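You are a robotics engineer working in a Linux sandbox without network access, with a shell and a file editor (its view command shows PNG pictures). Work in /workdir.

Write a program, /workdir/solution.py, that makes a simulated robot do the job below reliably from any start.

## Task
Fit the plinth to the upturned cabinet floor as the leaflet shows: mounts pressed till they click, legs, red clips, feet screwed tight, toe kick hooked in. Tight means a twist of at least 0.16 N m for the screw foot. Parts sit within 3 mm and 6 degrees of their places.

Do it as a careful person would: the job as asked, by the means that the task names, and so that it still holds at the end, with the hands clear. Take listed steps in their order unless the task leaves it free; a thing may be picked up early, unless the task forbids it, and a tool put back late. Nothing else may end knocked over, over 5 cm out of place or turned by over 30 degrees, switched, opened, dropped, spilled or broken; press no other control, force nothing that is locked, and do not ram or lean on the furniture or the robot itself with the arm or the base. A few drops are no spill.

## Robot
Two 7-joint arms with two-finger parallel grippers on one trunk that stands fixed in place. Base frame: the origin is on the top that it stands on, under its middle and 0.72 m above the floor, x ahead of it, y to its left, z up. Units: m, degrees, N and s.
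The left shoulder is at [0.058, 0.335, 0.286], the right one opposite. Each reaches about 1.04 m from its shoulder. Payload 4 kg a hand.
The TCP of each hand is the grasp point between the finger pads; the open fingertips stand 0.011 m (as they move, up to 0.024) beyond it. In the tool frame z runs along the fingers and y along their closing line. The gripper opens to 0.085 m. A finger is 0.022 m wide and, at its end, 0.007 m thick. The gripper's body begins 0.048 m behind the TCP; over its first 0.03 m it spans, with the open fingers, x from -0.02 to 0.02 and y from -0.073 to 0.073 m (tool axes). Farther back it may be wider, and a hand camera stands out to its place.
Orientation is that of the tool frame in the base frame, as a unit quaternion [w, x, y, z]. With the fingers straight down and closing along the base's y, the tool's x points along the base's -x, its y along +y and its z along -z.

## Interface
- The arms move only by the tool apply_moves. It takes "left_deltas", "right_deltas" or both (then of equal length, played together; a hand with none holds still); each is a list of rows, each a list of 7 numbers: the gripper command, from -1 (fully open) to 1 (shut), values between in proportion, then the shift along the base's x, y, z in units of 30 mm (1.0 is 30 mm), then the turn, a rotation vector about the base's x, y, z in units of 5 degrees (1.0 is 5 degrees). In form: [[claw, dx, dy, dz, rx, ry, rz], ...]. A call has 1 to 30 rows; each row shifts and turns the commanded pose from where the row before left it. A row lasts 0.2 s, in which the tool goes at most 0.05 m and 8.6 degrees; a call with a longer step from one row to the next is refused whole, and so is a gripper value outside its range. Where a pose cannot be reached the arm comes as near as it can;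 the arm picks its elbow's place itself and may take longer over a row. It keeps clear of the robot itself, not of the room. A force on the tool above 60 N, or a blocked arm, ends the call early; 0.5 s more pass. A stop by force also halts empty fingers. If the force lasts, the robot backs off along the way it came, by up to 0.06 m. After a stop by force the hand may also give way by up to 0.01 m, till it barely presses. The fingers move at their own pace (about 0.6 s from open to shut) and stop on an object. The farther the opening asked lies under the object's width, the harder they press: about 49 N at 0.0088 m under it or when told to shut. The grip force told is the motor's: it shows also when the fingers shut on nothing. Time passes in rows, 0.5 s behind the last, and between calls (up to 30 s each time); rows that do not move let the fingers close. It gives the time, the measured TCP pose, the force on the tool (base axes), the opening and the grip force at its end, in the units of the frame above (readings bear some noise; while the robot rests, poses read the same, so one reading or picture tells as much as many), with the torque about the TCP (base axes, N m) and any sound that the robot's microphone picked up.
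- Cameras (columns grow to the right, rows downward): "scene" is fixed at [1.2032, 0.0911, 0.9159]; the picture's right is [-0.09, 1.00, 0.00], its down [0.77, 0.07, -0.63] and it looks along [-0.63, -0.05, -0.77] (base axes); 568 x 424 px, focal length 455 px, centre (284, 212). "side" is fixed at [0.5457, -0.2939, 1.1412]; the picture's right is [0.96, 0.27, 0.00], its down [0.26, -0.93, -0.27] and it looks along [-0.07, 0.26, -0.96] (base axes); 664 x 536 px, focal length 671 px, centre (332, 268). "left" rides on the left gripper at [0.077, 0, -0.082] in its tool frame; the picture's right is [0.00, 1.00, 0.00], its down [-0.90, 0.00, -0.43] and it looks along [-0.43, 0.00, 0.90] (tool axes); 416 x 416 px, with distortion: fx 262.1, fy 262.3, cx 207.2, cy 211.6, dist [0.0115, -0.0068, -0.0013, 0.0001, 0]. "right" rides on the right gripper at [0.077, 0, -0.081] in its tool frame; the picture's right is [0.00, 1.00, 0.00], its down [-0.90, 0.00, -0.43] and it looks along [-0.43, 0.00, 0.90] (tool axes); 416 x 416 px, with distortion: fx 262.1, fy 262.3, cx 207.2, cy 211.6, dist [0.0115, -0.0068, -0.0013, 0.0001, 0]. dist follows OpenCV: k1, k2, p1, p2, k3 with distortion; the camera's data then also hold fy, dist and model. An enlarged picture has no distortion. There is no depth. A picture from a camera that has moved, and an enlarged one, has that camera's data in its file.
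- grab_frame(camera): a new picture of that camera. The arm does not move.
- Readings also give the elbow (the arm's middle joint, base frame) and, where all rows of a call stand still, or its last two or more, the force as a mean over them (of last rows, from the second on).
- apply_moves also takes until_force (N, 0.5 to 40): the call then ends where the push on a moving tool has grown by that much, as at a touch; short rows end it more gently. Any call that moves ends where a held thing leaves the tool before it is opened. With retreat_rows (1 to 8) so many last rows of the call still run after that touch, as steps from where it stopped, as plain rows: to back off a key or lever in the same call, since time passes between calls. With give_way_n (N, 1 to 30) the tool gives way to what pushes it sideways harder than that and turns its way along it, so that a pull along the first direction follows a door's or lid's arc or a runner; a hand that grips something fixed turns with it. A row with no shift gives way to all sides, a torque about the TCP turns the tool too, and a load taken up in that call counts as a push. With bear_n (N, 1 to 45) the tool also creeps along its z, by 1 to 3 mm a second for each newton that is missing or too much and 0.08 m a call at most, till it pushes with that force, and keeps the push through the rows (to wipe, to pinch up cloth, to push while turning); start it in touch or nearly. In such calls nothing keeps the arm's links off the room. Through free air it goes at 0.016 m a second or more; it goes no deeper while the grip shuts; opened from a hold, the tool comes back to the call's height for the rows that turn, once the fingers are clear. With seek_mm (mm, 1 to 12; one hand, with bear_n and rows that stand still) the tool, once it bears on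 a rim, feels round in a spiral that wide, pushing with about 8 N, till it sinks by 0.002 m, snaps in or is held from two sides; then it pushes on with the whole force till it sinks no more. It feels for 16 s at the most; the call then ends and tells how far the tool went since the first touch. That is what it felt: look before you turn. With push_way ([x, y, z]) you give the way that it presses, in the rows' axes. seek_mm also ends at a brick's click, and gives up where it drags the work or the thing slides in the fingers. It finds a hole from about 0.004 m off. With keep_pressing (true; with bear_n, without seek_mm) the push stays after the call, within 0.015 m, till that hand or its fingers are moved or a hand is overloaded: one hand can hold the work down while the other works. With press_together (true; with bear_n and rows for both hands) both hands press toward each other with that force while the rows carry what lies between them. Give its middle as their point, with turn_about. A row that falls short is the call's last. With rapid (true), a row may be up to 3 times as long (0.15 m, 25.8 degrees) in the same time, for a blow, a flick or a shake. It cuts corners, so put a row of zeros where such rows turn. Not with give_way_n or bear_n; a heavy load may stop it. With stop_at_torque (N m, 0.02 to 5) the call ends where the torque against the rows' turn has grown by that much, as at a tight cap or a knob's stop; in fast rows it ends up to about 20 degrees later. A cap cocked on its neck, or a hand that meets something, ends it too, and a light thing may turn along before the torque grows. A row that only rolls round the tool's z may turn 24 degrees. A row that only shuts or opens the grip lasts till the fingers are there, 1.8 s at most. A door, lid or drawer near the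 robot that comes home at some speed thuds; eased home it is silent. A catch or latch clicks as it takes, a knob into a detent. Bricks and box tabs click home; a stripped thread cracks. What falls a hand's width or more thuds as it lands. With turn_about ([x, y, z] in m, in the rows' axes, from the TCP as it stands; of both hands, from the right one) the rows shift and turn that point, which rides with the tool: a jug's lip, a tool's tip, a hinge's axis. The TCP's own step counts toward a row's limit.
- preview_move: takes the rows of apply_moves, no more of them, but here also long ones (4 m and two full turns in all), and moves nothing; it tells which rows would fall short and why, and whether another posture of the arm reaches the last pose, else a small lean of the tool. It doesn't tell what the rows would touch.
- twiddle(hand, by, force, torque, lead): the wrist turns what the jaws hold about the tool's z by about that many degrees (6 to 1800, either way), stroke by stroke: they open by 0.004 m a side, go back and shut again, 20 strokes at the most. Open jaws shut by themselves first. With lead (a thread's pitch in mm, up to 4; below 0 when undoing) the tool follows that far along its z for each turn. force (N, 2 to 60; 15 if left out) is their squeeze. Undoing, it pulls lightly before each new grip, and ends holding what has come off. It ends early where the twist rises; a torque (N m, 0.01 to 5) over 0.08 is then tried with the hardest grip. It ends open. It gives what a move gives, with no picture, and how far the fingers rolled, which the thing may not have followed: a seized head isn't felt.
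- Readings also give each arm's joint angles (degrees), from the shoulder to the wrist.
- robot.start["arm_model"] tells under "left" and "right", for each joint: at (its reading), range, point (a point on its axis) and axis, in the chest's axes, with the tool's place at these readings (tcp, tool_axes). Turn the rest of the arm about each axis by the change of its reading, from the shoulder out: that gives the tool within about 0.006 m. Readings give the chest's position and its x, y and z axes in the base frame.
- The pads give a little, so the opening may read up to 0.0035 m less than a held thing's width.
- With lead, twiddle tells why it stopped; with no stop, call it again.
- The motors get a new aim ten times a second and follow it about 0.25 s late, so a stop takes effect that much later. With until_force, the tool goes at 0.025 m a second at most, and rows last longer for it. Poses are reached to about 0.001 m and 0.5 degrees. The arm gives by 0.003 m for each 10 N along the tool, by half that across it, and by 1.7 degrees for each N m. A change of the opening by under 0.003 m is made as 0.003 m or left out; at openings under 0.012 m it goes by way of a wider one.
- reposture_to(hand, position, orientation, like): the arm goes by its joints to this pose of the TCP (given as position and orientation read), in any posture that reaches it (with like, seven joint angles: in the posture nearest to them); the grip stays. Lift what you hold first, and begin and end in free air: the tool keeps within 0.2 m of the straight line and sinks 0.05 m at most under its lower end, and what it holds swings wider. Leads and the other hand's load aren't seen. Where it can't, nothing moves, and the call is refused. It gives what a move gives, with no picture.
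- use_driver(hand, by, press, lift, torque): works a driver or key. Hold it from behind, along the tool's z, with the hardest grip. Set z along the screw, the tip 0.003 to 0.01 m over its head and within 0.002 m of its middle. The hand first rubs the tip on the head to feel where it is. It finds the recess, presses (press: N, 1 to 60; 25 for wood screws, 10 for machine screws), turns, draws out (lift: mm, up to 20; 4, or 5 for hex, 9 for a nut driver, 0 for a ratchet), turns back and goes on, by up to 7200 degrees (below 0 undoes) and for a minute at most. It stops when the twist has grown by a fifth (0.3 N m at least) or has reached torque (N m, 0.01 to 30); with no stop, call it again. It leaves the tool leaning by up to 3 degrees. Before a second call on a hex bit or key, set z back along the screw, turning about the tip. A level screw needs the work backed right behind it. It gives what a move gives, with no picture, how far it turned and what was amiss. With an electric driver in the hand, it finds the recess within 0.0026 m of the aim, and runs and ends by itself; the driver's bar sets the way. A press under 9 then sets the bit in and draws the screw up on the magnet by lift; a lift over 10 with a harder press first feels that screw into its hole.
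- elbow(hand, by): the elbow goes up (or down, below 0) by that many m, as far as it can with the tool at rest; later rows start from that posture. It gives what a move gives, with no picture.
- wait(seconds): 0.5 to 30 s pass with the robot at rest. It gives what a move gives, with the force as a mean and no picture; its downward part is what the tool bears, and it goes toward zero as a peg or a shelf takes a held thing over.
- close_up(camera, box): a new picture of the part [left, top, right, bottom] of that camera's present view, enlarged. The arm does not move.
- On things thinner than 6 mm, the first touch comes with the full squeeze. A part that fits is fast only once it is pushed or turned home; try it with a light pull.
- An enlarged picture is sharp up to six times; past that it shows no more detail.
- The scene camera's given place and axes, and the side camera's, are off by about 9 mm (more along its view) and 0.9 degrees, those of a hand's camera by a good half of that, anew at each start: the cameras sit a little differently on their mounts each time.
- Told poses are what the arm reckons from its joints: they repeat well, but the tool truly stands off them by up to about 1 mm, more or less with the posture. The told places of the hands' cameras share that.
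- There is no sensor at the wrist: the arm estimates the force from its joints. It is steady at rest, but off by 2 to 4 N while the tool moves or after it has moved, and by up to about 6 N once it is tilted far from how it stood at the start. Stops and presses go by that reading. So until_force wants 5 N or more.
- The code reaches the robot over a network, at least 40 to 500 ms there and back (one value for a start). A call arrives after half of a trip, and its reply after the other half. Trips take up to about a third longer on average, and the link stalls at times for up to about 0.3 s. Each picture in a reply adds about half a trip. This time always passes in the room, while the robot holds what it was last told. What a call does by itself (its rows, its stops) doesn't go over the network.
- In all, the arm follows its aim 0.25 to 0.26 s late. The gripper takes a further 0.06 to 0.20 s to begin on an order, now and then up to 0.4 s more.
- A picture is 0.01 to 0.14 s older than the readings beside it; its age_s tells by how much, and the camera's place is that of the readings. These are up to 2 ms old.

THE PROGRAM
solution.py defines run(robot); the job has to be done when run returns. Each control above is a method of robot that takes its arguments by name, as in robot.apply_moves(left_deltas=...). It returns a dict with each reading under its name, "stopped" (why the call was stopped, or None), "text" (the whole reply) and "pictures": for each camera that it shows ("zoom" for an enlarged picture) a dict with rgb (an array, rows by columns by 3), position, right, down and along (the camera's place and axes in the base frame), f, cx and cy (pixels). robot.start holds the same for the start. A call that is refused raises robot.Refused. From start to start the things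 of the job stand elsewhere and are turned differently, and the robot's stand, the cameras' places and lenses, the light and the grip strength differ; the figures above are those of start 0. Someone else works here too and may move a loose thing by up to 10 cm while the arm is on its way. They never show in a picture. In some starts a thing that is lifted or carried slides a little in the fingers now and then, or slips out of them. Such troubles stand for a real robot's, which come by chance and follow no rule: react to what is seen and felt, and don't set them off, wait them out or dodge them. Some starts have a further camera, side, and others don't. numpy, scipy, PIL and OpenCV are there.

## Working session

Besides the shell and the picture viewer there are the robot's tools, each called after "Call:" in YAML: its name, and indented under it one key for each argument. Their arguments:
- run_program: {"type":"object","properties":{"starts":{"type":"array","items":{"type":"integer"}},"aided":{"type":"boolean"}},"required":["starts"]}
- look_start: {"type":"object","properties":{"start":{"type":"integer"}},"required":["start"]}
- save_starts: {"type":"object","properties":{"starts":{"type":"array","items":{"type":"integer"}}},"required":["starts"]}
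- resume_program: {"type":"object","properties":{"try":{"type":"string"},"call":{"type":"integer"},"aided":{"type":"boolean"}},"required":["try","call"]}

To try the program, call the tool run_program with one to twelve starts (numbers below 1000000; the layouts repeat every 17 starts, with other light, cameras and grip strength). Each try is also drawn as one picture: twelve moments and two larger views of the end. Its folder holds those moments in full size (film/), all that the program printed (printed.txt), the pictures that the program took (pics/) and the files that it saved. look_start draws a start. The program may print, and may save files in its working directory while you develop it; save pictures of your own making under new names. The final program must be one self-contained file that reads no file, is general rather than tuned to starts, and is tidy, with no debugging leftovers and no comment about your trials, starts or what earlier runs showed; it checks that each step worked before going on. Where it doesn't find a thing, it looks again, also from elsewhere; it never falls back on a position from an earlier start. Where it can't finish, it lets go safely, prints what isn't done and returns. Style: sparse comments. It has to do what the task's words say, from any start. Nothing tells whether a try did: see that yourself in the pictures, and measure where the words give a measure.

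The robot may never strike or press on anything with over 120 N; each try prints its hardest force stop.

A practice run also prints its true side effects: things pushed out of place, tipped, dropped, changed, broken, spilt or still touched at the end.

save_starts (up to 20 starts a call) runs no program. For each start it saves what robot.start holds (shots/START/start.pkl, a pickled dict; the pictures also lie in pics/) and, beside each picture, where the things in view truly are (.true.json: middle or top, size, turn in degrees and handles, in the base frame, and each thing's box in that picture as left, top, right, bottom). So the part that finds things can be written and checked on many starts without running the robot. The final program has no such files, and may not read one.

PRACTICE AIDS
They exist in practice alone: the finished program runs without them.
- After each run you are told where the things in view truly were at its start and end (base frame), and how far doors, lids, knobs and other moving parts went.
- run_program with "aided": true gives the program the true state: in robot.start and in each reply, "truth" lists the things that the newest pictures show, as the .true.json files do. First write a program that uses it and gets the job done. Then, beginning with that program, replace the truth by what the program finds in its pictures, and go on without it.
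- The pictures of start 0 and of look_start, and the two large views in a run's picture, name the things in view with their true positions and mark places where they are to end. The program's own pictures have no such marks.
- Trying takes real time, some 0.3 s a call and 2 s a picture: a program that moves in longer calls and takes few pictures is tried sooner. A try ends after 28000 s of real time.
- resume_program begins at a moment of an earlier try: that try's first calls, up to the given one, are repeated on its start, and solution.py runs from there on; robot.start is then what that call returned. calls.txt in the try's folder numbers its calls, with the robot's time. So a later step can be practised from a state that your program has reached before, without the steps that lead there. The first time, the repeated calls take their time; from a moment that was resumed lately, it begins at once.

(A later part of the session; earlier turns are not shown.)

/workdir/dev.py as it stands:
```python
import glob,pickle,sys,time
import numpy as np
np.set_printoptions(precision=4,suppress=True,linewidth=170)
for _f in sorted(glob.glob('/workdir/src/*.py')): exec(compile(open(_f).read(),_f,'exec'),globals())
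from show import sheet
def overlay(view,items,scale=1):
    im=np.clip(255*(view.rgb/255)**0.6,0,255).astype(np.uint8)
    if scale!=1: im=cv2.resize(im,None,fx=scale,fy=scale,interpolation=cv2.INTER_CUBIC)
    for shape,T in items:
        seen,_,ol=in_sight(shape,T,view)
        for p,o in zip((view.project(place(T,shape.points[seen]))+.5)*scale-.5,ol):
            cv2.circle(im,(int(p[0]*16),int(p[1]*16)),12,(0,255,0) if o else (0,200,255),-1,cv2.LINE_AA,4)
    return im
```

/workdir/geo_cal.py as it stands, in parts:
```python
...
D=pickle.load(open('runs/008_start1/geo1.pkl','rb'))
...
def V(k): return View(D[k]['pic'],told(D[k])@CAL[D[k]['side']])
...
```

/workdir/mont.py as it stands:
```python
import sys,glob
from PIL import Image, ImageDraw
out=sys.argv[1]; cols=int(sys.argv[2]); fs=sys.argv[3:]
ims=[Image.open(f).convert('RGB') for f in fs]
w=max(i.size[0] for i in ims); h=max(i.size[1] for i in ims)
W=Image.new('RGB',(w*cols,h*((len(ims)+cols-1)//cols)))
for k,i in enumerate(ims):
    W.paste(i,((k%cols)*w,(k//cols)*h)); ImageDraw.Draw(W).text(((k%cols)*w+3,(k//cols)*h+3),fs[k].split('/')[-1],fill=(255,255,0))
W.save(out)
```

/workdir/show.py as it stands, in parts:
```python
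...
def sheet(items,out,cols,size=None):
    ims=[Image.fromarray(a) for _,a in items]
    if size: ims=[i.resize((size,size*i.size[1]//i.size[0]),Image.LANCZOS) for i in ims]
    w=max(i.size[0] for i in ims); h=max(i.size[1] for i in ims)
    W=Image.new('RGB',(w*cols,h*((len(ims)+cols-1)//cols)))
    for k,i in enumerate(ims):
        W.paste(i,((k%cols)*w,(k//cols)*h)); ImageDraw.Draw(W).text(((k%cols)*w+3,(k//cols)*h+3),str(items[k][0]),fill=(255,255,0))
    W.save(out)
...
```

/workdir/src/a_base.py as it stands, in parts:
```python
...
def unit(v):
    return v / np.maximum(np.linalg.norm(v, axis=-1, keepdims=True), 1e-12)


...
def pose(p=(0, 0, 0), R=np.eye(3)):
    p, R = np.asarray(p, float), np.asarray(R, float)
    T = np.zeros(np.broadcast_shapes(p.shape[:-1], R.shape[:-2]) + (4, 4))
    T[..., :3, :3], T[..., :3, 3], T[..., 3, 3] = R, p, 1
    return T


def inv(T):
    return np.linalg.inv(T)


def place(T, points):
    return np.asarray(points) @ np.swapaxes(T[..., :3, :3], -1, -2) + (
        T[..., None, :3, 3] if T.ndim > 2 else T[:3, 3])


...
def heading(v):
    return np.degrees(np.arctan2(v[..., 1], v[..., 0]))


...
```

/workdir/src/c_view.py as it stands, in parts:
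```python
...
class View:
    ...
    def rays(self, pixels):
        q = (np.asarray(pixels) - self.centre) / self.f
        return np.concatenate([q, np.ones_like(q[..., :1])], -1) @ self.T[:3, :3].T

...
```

```bash
cd /workdir && cut -c1-330 $(ls -d runs/* | tail -1)/log.txt
```

```text
a dt 6.8 dq [131.  50. -74. -21. -27.  -9. -29.] like err [ 0.3 -0.  -0.4  0.1  0.2 -0.1 -0.2] perr [ 0.1 -0.3 -0.3] [ 0.2 -0.   0. ] zmin 0.3 None 07, 0.001] F=[1.5, -0.4, -0.7] T=[-0.03, 0.2, 0.01] w=0.0852 gf=0.1 stop=None {}
small dt 1.1 dq [-1.  3. -0. -4.  0.  1. -1.] like err [ 0.2  0.1 -0.5  0.1  0.3 -0.1 -0.3] perr [-0.1  0.  -0.5] [0.1 0.1 0. ] zmin 0.299 None  0.001] F=[-1.0, -0.2, -0.6] T=[-0.16, -0.13, 0.13] w=0.0852 gf=0.1 stop=None {}
yaw dt 5.5 dq [ -1.   0.   2.  -0.  -1.   0. -89.] like err [-1.2  0.1  2.  -0.1 -0.9  0.2  0.7] perr [-0.1  0.5  0. ] [-0.1  0.1  0.1] zmin 0.299 None 01, -0.001] F=[-1.0, 1.4, 1.1] T=[-0.2, 0.06, 0.05] w=0.0852 gf=0.1 stop=None {}
b dt 6.7 dq [ -25.   30.   -1.  -46.    0.   16. -117.] like err [-0.  -0.1  0.7  0.  -0.8  0.   0.3] perr [-0.1  0.1 -0.3] [-0.2  0.1  0. ] zmin 0.25 None 7, -0.002] F=[1.8, 0.8, -0.6] T=[-0.14, 0.38, 0.07] w=0.0852 gf=0.1 stop=None {}
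c dt 8.1 dq [-24. -18.  -2.  36.   2. -17. 144.] like err [ 1.   0.  -1.8 -0.   1.   0.1 -0.5] perr [0.1 0.1 0. ] [ 0.1  0.1 -0.2] zmin 0.25 None , -0.001] F=[-0.2, 1.4, -2.1] T=[-0.08, -0.1, 0.02] w=0.0852 gf=0.1 stop=None {}
d dt 5.9 dq [96. -9.  3. 15. -2. -6. 98.] like err [-0.5  0.   1.  -0.1 -0.5  0.2  0.6] perr [-0.6  0.3  0.5] [-0.1 -0.1 -0. ] zmin 0.25 None 43, 0.001] F=[1.9, 0.6, -2.3] T=[0.04, 0.28, -0.01] w=0.0852 gf=0.0 stop=None {}
e dt 5.3 dq [-96.   9.  -2. -15.   1.   6. -58.] like err [ 0.4  0.1 -1.1 -0.1  0.9  0.1 -0.5] perr [-0.3 -0.6  0. ] [ 0.3  0.  -0.3] zmin 0.249 None 67, 0.002] F=[0.3, 1.5, -0.9] T=[-0.16, 0.14, 0.16] w=0.0852 gf=0.0 stop=None {}
f dt 4.1 dq [ 57. -13.   2.  12.  -2.   1. -61.] like err [-0.6 -0.1  1.2  0.  -0.6 -0.1  0.8] perr [0.  0.7 0.3] [-0.1 -0.1 -0.2] zmin 0.249 None 2, 0.001] F=[1.1, 0.9, -1.3] T=[-0.08, 0.22, -0.01] w=0.0852 gf=0.0 stop=None {}
g REFUSED it found no way there; nothing moved
h dt 8.9 dq [ 39. -13. -55.  -6.  27.   4. 159.] like err [-1.2 -0.   1.6  0.1 -0.4 -0.2  0.1] perr [-0.1 -0.2 -0.1] [ 0.1 -0.1  0.3] zmin 0.242 None 03, 0.001] F=[0.9, 0.6, -0.4] T=[-0.05, 0.19, -0.1] w=0.0852 gf=0.2 stop=None {}
hl dt 7.5 dq [-10.  32.  -4.  17. -80.  14. 129.] like err [ 1.6  0.1 -2.5  0.1  1.2 -1.8 -0.2] perr [-0.3  0.4 -0.3] [-0.1  0.  -0.1] zmin 0.224 None -0.5, 0.5] F=[0.2, 1.3, 0.3] T=[-0.13, 0.28, -0.22] w=0.0852 gf=0.1 stop=None {}
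hr dt 5.1 dq [-11.  36.  -2.  11.  82.  19. -65.] like err [ 0.7 -0.2 -0.9  0.1  0.3  0.4  0.1] perr [0.2 0.3 0.3] [-0.2  0.   0. ] zmin 0.231 None .0, 0.0] F=[-0.9, -0.1, -0.5] T=[0.04, 0.18, -0.17] w=0.0852 gf=0.0 stop=None {}
t=84.6 p=[0.55, 0.0144, 0.2505] q=[0.501, 0.499, -0.501, 0.499] F=[-0.2, 1.1, 0.2] T=[-0.03, 0.19, -0.05] w=0.0264 gf=0.1 stop=None {}
-0.05 t=86.1 p=[0.55, -0.0503, 0.2501] q=[-0.706, 0.708, 0.0, -0.001] F=[2.1, -1.7, -2.5] T=[0.46, 0.15, 0.37] w=0.0604 gf=0.0 stop=None {} [0.5499, 0.0148, 0.2505]
-0.03 t=87.1 p=[0.5496, -0.0305, 0.2498] q=[-0.706, 0.708, 0.0, -0.001] F=[-0.4, -0.6, 0.3] T=[-0.04, 0.22, -0.02] w=0.0604 gf=0.1 stop=None {} [0.5499, 0.0145, 0.2506]
-0.02 t=88.1 p=[0.5505, -0.0194, 0.25] q=[-0.706, 0.708, 0.001, -0.001] F=[2.0, -1.6, -0.2] T=[0.08, 0.15, 0.27] w=0.06 gf=0.0 stop=None {} [0.5499, 0.0147, 0.2505]
-0.01 t=89.0 p=[0.5499, -0.0104, 0.2498] q=[-0.706, 0.708, 0.0, -0.001] F=[0.4, -1.5, 1.4] T=[-0.21, 0.11, 0.08] w=0.0604 gf=0.1 stop=None {} [0.5499, 0.0147, 0.2506]
-0.005 t=90.0 p=[0.5499, -0.0048, 0.2503] q=[-0.705, 0.709, -0.001, -0.001] F=[-0.1, -1.5, 1.0] T=[-0.25, 0.11, -0.04] w=0.0604 gf=0.1 stop=None {} [0.5499, 0.0147, 0.2505]
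0 t=90.9 p=[0.5502, -0.0001, 0.2501] q=[-0.705, 0.709, 0.001, -0.001] F=[1.0, -1.5, -0.3] T=[-0.06, 0.08, 0.15] w=0.06 gf=0.0 stop=None {} [0.5499, 0.0147, 0.2505]
0.005 t=91.9 p=[0.5502, 0.005, 0.2496] q=[-0.705, 0.709, 0.001, -0.001] F=[0.8, -1.5, 0.0] T=[-0.12, 0.19, 0.16] w=0.0604 gf=0.0 stop=None {} [0.5499, 0.0146, 0.2506]
0.01 t=92.8 p=[0.5498, 0.0106, 0.2497] q=[-0.706, 0.708, 0.001, -0.001] F=[1.4, -1.7, -1.2] T=[0.11, 0.18, 0.24] w=0.06 gf=0.2 stop=None {} [0.5499, 0.0147, 0.2505]
h dt 5.1 dq [ 14. -36.  -2. -11. -81. -18.  64.] like err [ 1.3 -0.1 -1.8  0.1  0.6 -0.1 -0.8] perr [ 0.1 -0.4  0.4] [-0.  -0.1  0.1] zmin 0.229 None 001, 0.001] F=[1.4, 0.9, 0.7] T=[-0.04, 0.12, 0.05] w=0.0604 gf=0.1 stop=None {}
f dt 7.5 dq [  18.  -32.    6.  -18.   88.   -8. -131.] like err [-0.2 -0.2  0.4  0.3 -0.3 -0.3  0.1] perr [-0.5  0.3  0.1] [-0.  -0.2  0.1] zmin 0.228 None 001, 0.002] F=[0.9, 0.5, 0.1] T=[-0.18, 0.09, 0.09] w=0.0264 gf=0.1 stop=None {}
```

```bash
cd /workdir
df -h . | tail -1; du -sh runs; ls runs/010_start6 runs/010_start6/pics; head -c 900 runs/010_start6/calls.txt; cat runs/010_start6/pics/*zoom*.json | head -c 700
cat > t2.py <<'EOF'
from geo_cal import *
print([(k,d['tag']) for k,d in enumerate(D) if k>60])
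sheet([(k,D[k]['pic']['rgb']) for k in range(72,78)],'v/a.png',3,520)
EOF
python3 t2.py
```

```text
/dev/vda        252G  1.7G   80G   3% /
221M	runs
runs/010_start6:
calls.txt
e6.pkl
film
film.png
log.txt
pics
printed.txt
solution.py

runs/010_start6/pics:
000_left.json
000_left.png
000_right.json
000_right.png
000_scene.json
000_scene.png
000_side.json
000_side.png
038_zoom.json
038_zoom.png
049_zoom.json
049_zoom.png
050_scene.json
050_scene.png
1 1.1 s wait
2 7.9 s reposture_to
3 9.3 s wait
4 10.4 s reposture_to
5 11.6 s wait
6 17.1 s reposture_to
7 18.4 s wait
8 25.1 s reposture_to
9 26.4 s wait
10 34.5 s reposture_to
11 35.8 s wait
12 41.7 s reposture_to
13 42.9 s wait
14 48.2 s reposture_to
15 49.4 s wait
16 53.5 s reposture_to
17 54.8 s wait
18 56.3 s wait
19 65.2 s reposture_to
20 66.5 s wait
21 74.0 s reposture_to
22 75.2 s wait
23 80.3 s reposture_to
24 81.8 s apply_moves
25 83.2 s apply_moves
26 84.6 s apply_moves
27 84.8 s close_up
28 86.1 s apply_moves
29 87.1 s apply_moves
30 88.1 s apply_moves
31 89.0 s apply_moves
32 90.0 s apply_moves
33 90.9 s apply_moves
34 91.9 s apply_moves
35 92.8 s apply_moves
36 93.1 s close_up
37 93.5 s grab_frame
38 95.1 s apply_moves
39 96.4 s wait
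40 101.5 s reposture_to
41 102.8 s wait
42 110.3 s reposture_to
{"position": [0.6271, -0.1818, 0.2507], "right": [-0.001, -0.0066, -1.0], "down": [-0.9024, -0.4309, 0.0038], "along": [-0.4309, 0.9024, -0.0055], "f": 262.6, "cx": 207.2, "cy": 210.6, "age_s": 0.121}{"position": [0.6273, -0.0719, 0.25], "right": [-0.0006, -0.0065, -1.0], "down": [-0.9024, -0.4309, 0.0034], "along": [-0.4309, 0.9024, -0.0056], "f": 262.6, "cx": 207.2, "cy": 210.6, "age_s": 0.111}[(61, 'foot'), (62, 'foot'), (63, 'foot'), (64, 'clip_pre'), (65, 'clip_hand'), (66, 'clip'), (67, 'clip'), (68, 'clip'), (69, 'clip'), (70, 'clip'), (71, 'clip'), (72, 'kick'), (73, 'kick'), (74, 'kick'), (75, 'kick'), (76, 'kick'), (77, 'kick')]
```

View /workdir/v/a.png

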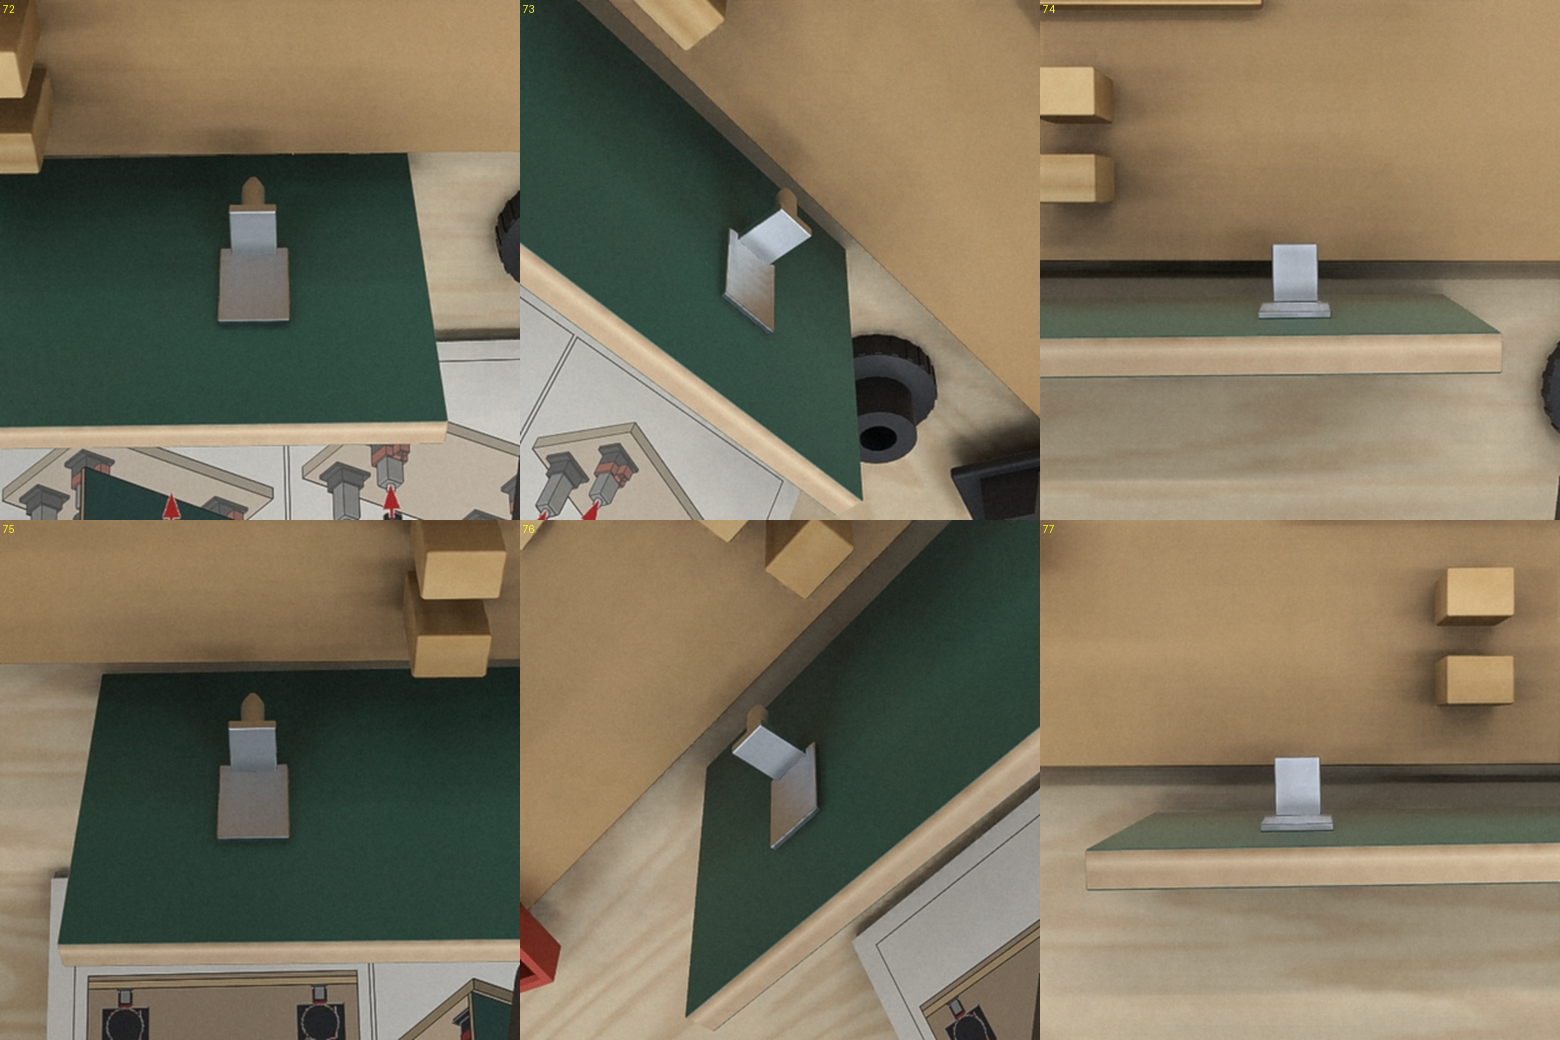

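```bash
cd /workdir && cat > t2.py <<'EOF'
from geo_cal import *
def tri(obs):
    A=np.zeros((3,3)); b=np.zeros(3)
    for k,(u,v) in obs.items():
        w=V(k); d=unit(w.rays(np.array([(u%520+.5)*.8-.5,(v%520+.5)*.8-.5]))); M=np.eye(3)-np.outer(d,d); A+=M; b+=M@w.eye
    return np.linalg.solve(A,b)
P=dict(c1=tri({72:(447,422),73:(862,499),74:(1501,333)}),c1b=tri({72:(446,442),74:(1501,372)}),
 c2=tri({75:(59,943),76:(686,1016),77:(1087,851)}),c2b=tri({75:(63,965),77:(1087,889)}),
 tip1=tri({72:(253,177),73:(786,187)}),tip2=tri({75:(252,693),76:(759,705)}),
 a1=tri({72:(230,211),73:(781,207),74:(1272,244)}),a2=tri({72:(276,211),73:(811,233),74:(1317,244)}),
 a3=tri({75:(229,727),76:(733,750),77:(1275,758)}),a4=tri({75:(276,727),76:(762,724),77:(1320,758)}),
 ab=tri({72:(276,205),73:(809,227)}),
 p1=tri({72:(218,320),73:(725,291),74:(1259,311)}),p2=tri({72:(290,320),73:(773,327),74:(1330,311)}),p3=tri({72:(288,249),73:(773,266),74:(1330,302)}),
 b1=tri({72:(408,153),73:(845,250),74:(1443,295)}))
x=unit(P['c1']-P['c2']); x[2]=0; y=np.cross(Z,x); o=(P['c1']+P['c2'])/2-0.049*Z
T=pose(o,np.c_[x,y,Z]); print(o,heading(x))
for k,p in P.items(): print(k,(place(inv(T),p)*1e3).round(1))
EOF
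python3 t2.py; python3 mont.py v/a.png 2 shots/{0,12}/pics/*side.png shots/{7,9}/pics/*side.png 2>&1 | tail -1; ls shots/*/pics/*side.png | wc -l
```

```text
[0.35   0.1283 0.0489] -134.26926080381688
c1 [159.5   0.   49.1]
c1b [159.9  -8.5  48.9]
c2 [-159.5    0.    48.9]
c2b [-159.7   -8.5   48.9]
tip1 [114.7  14.2 -22.2]
tip2 [-115.2   14.   -22.4]
a1 [108.9  17.5  -4.8]
a2 [120.7  17.4  -5. ]
a3 [-120.7   17.5   -5.2]
a4 [-108.9   17.3   -4.8]
ab [120.7  16.9  -7.9]
p1 [106.    2.1  18.6]
p2 [123.5   2.   18.1]
p3 [123.8   1.7  -7. ]
b1 [159.7  -0.2 -48.6]
21
```

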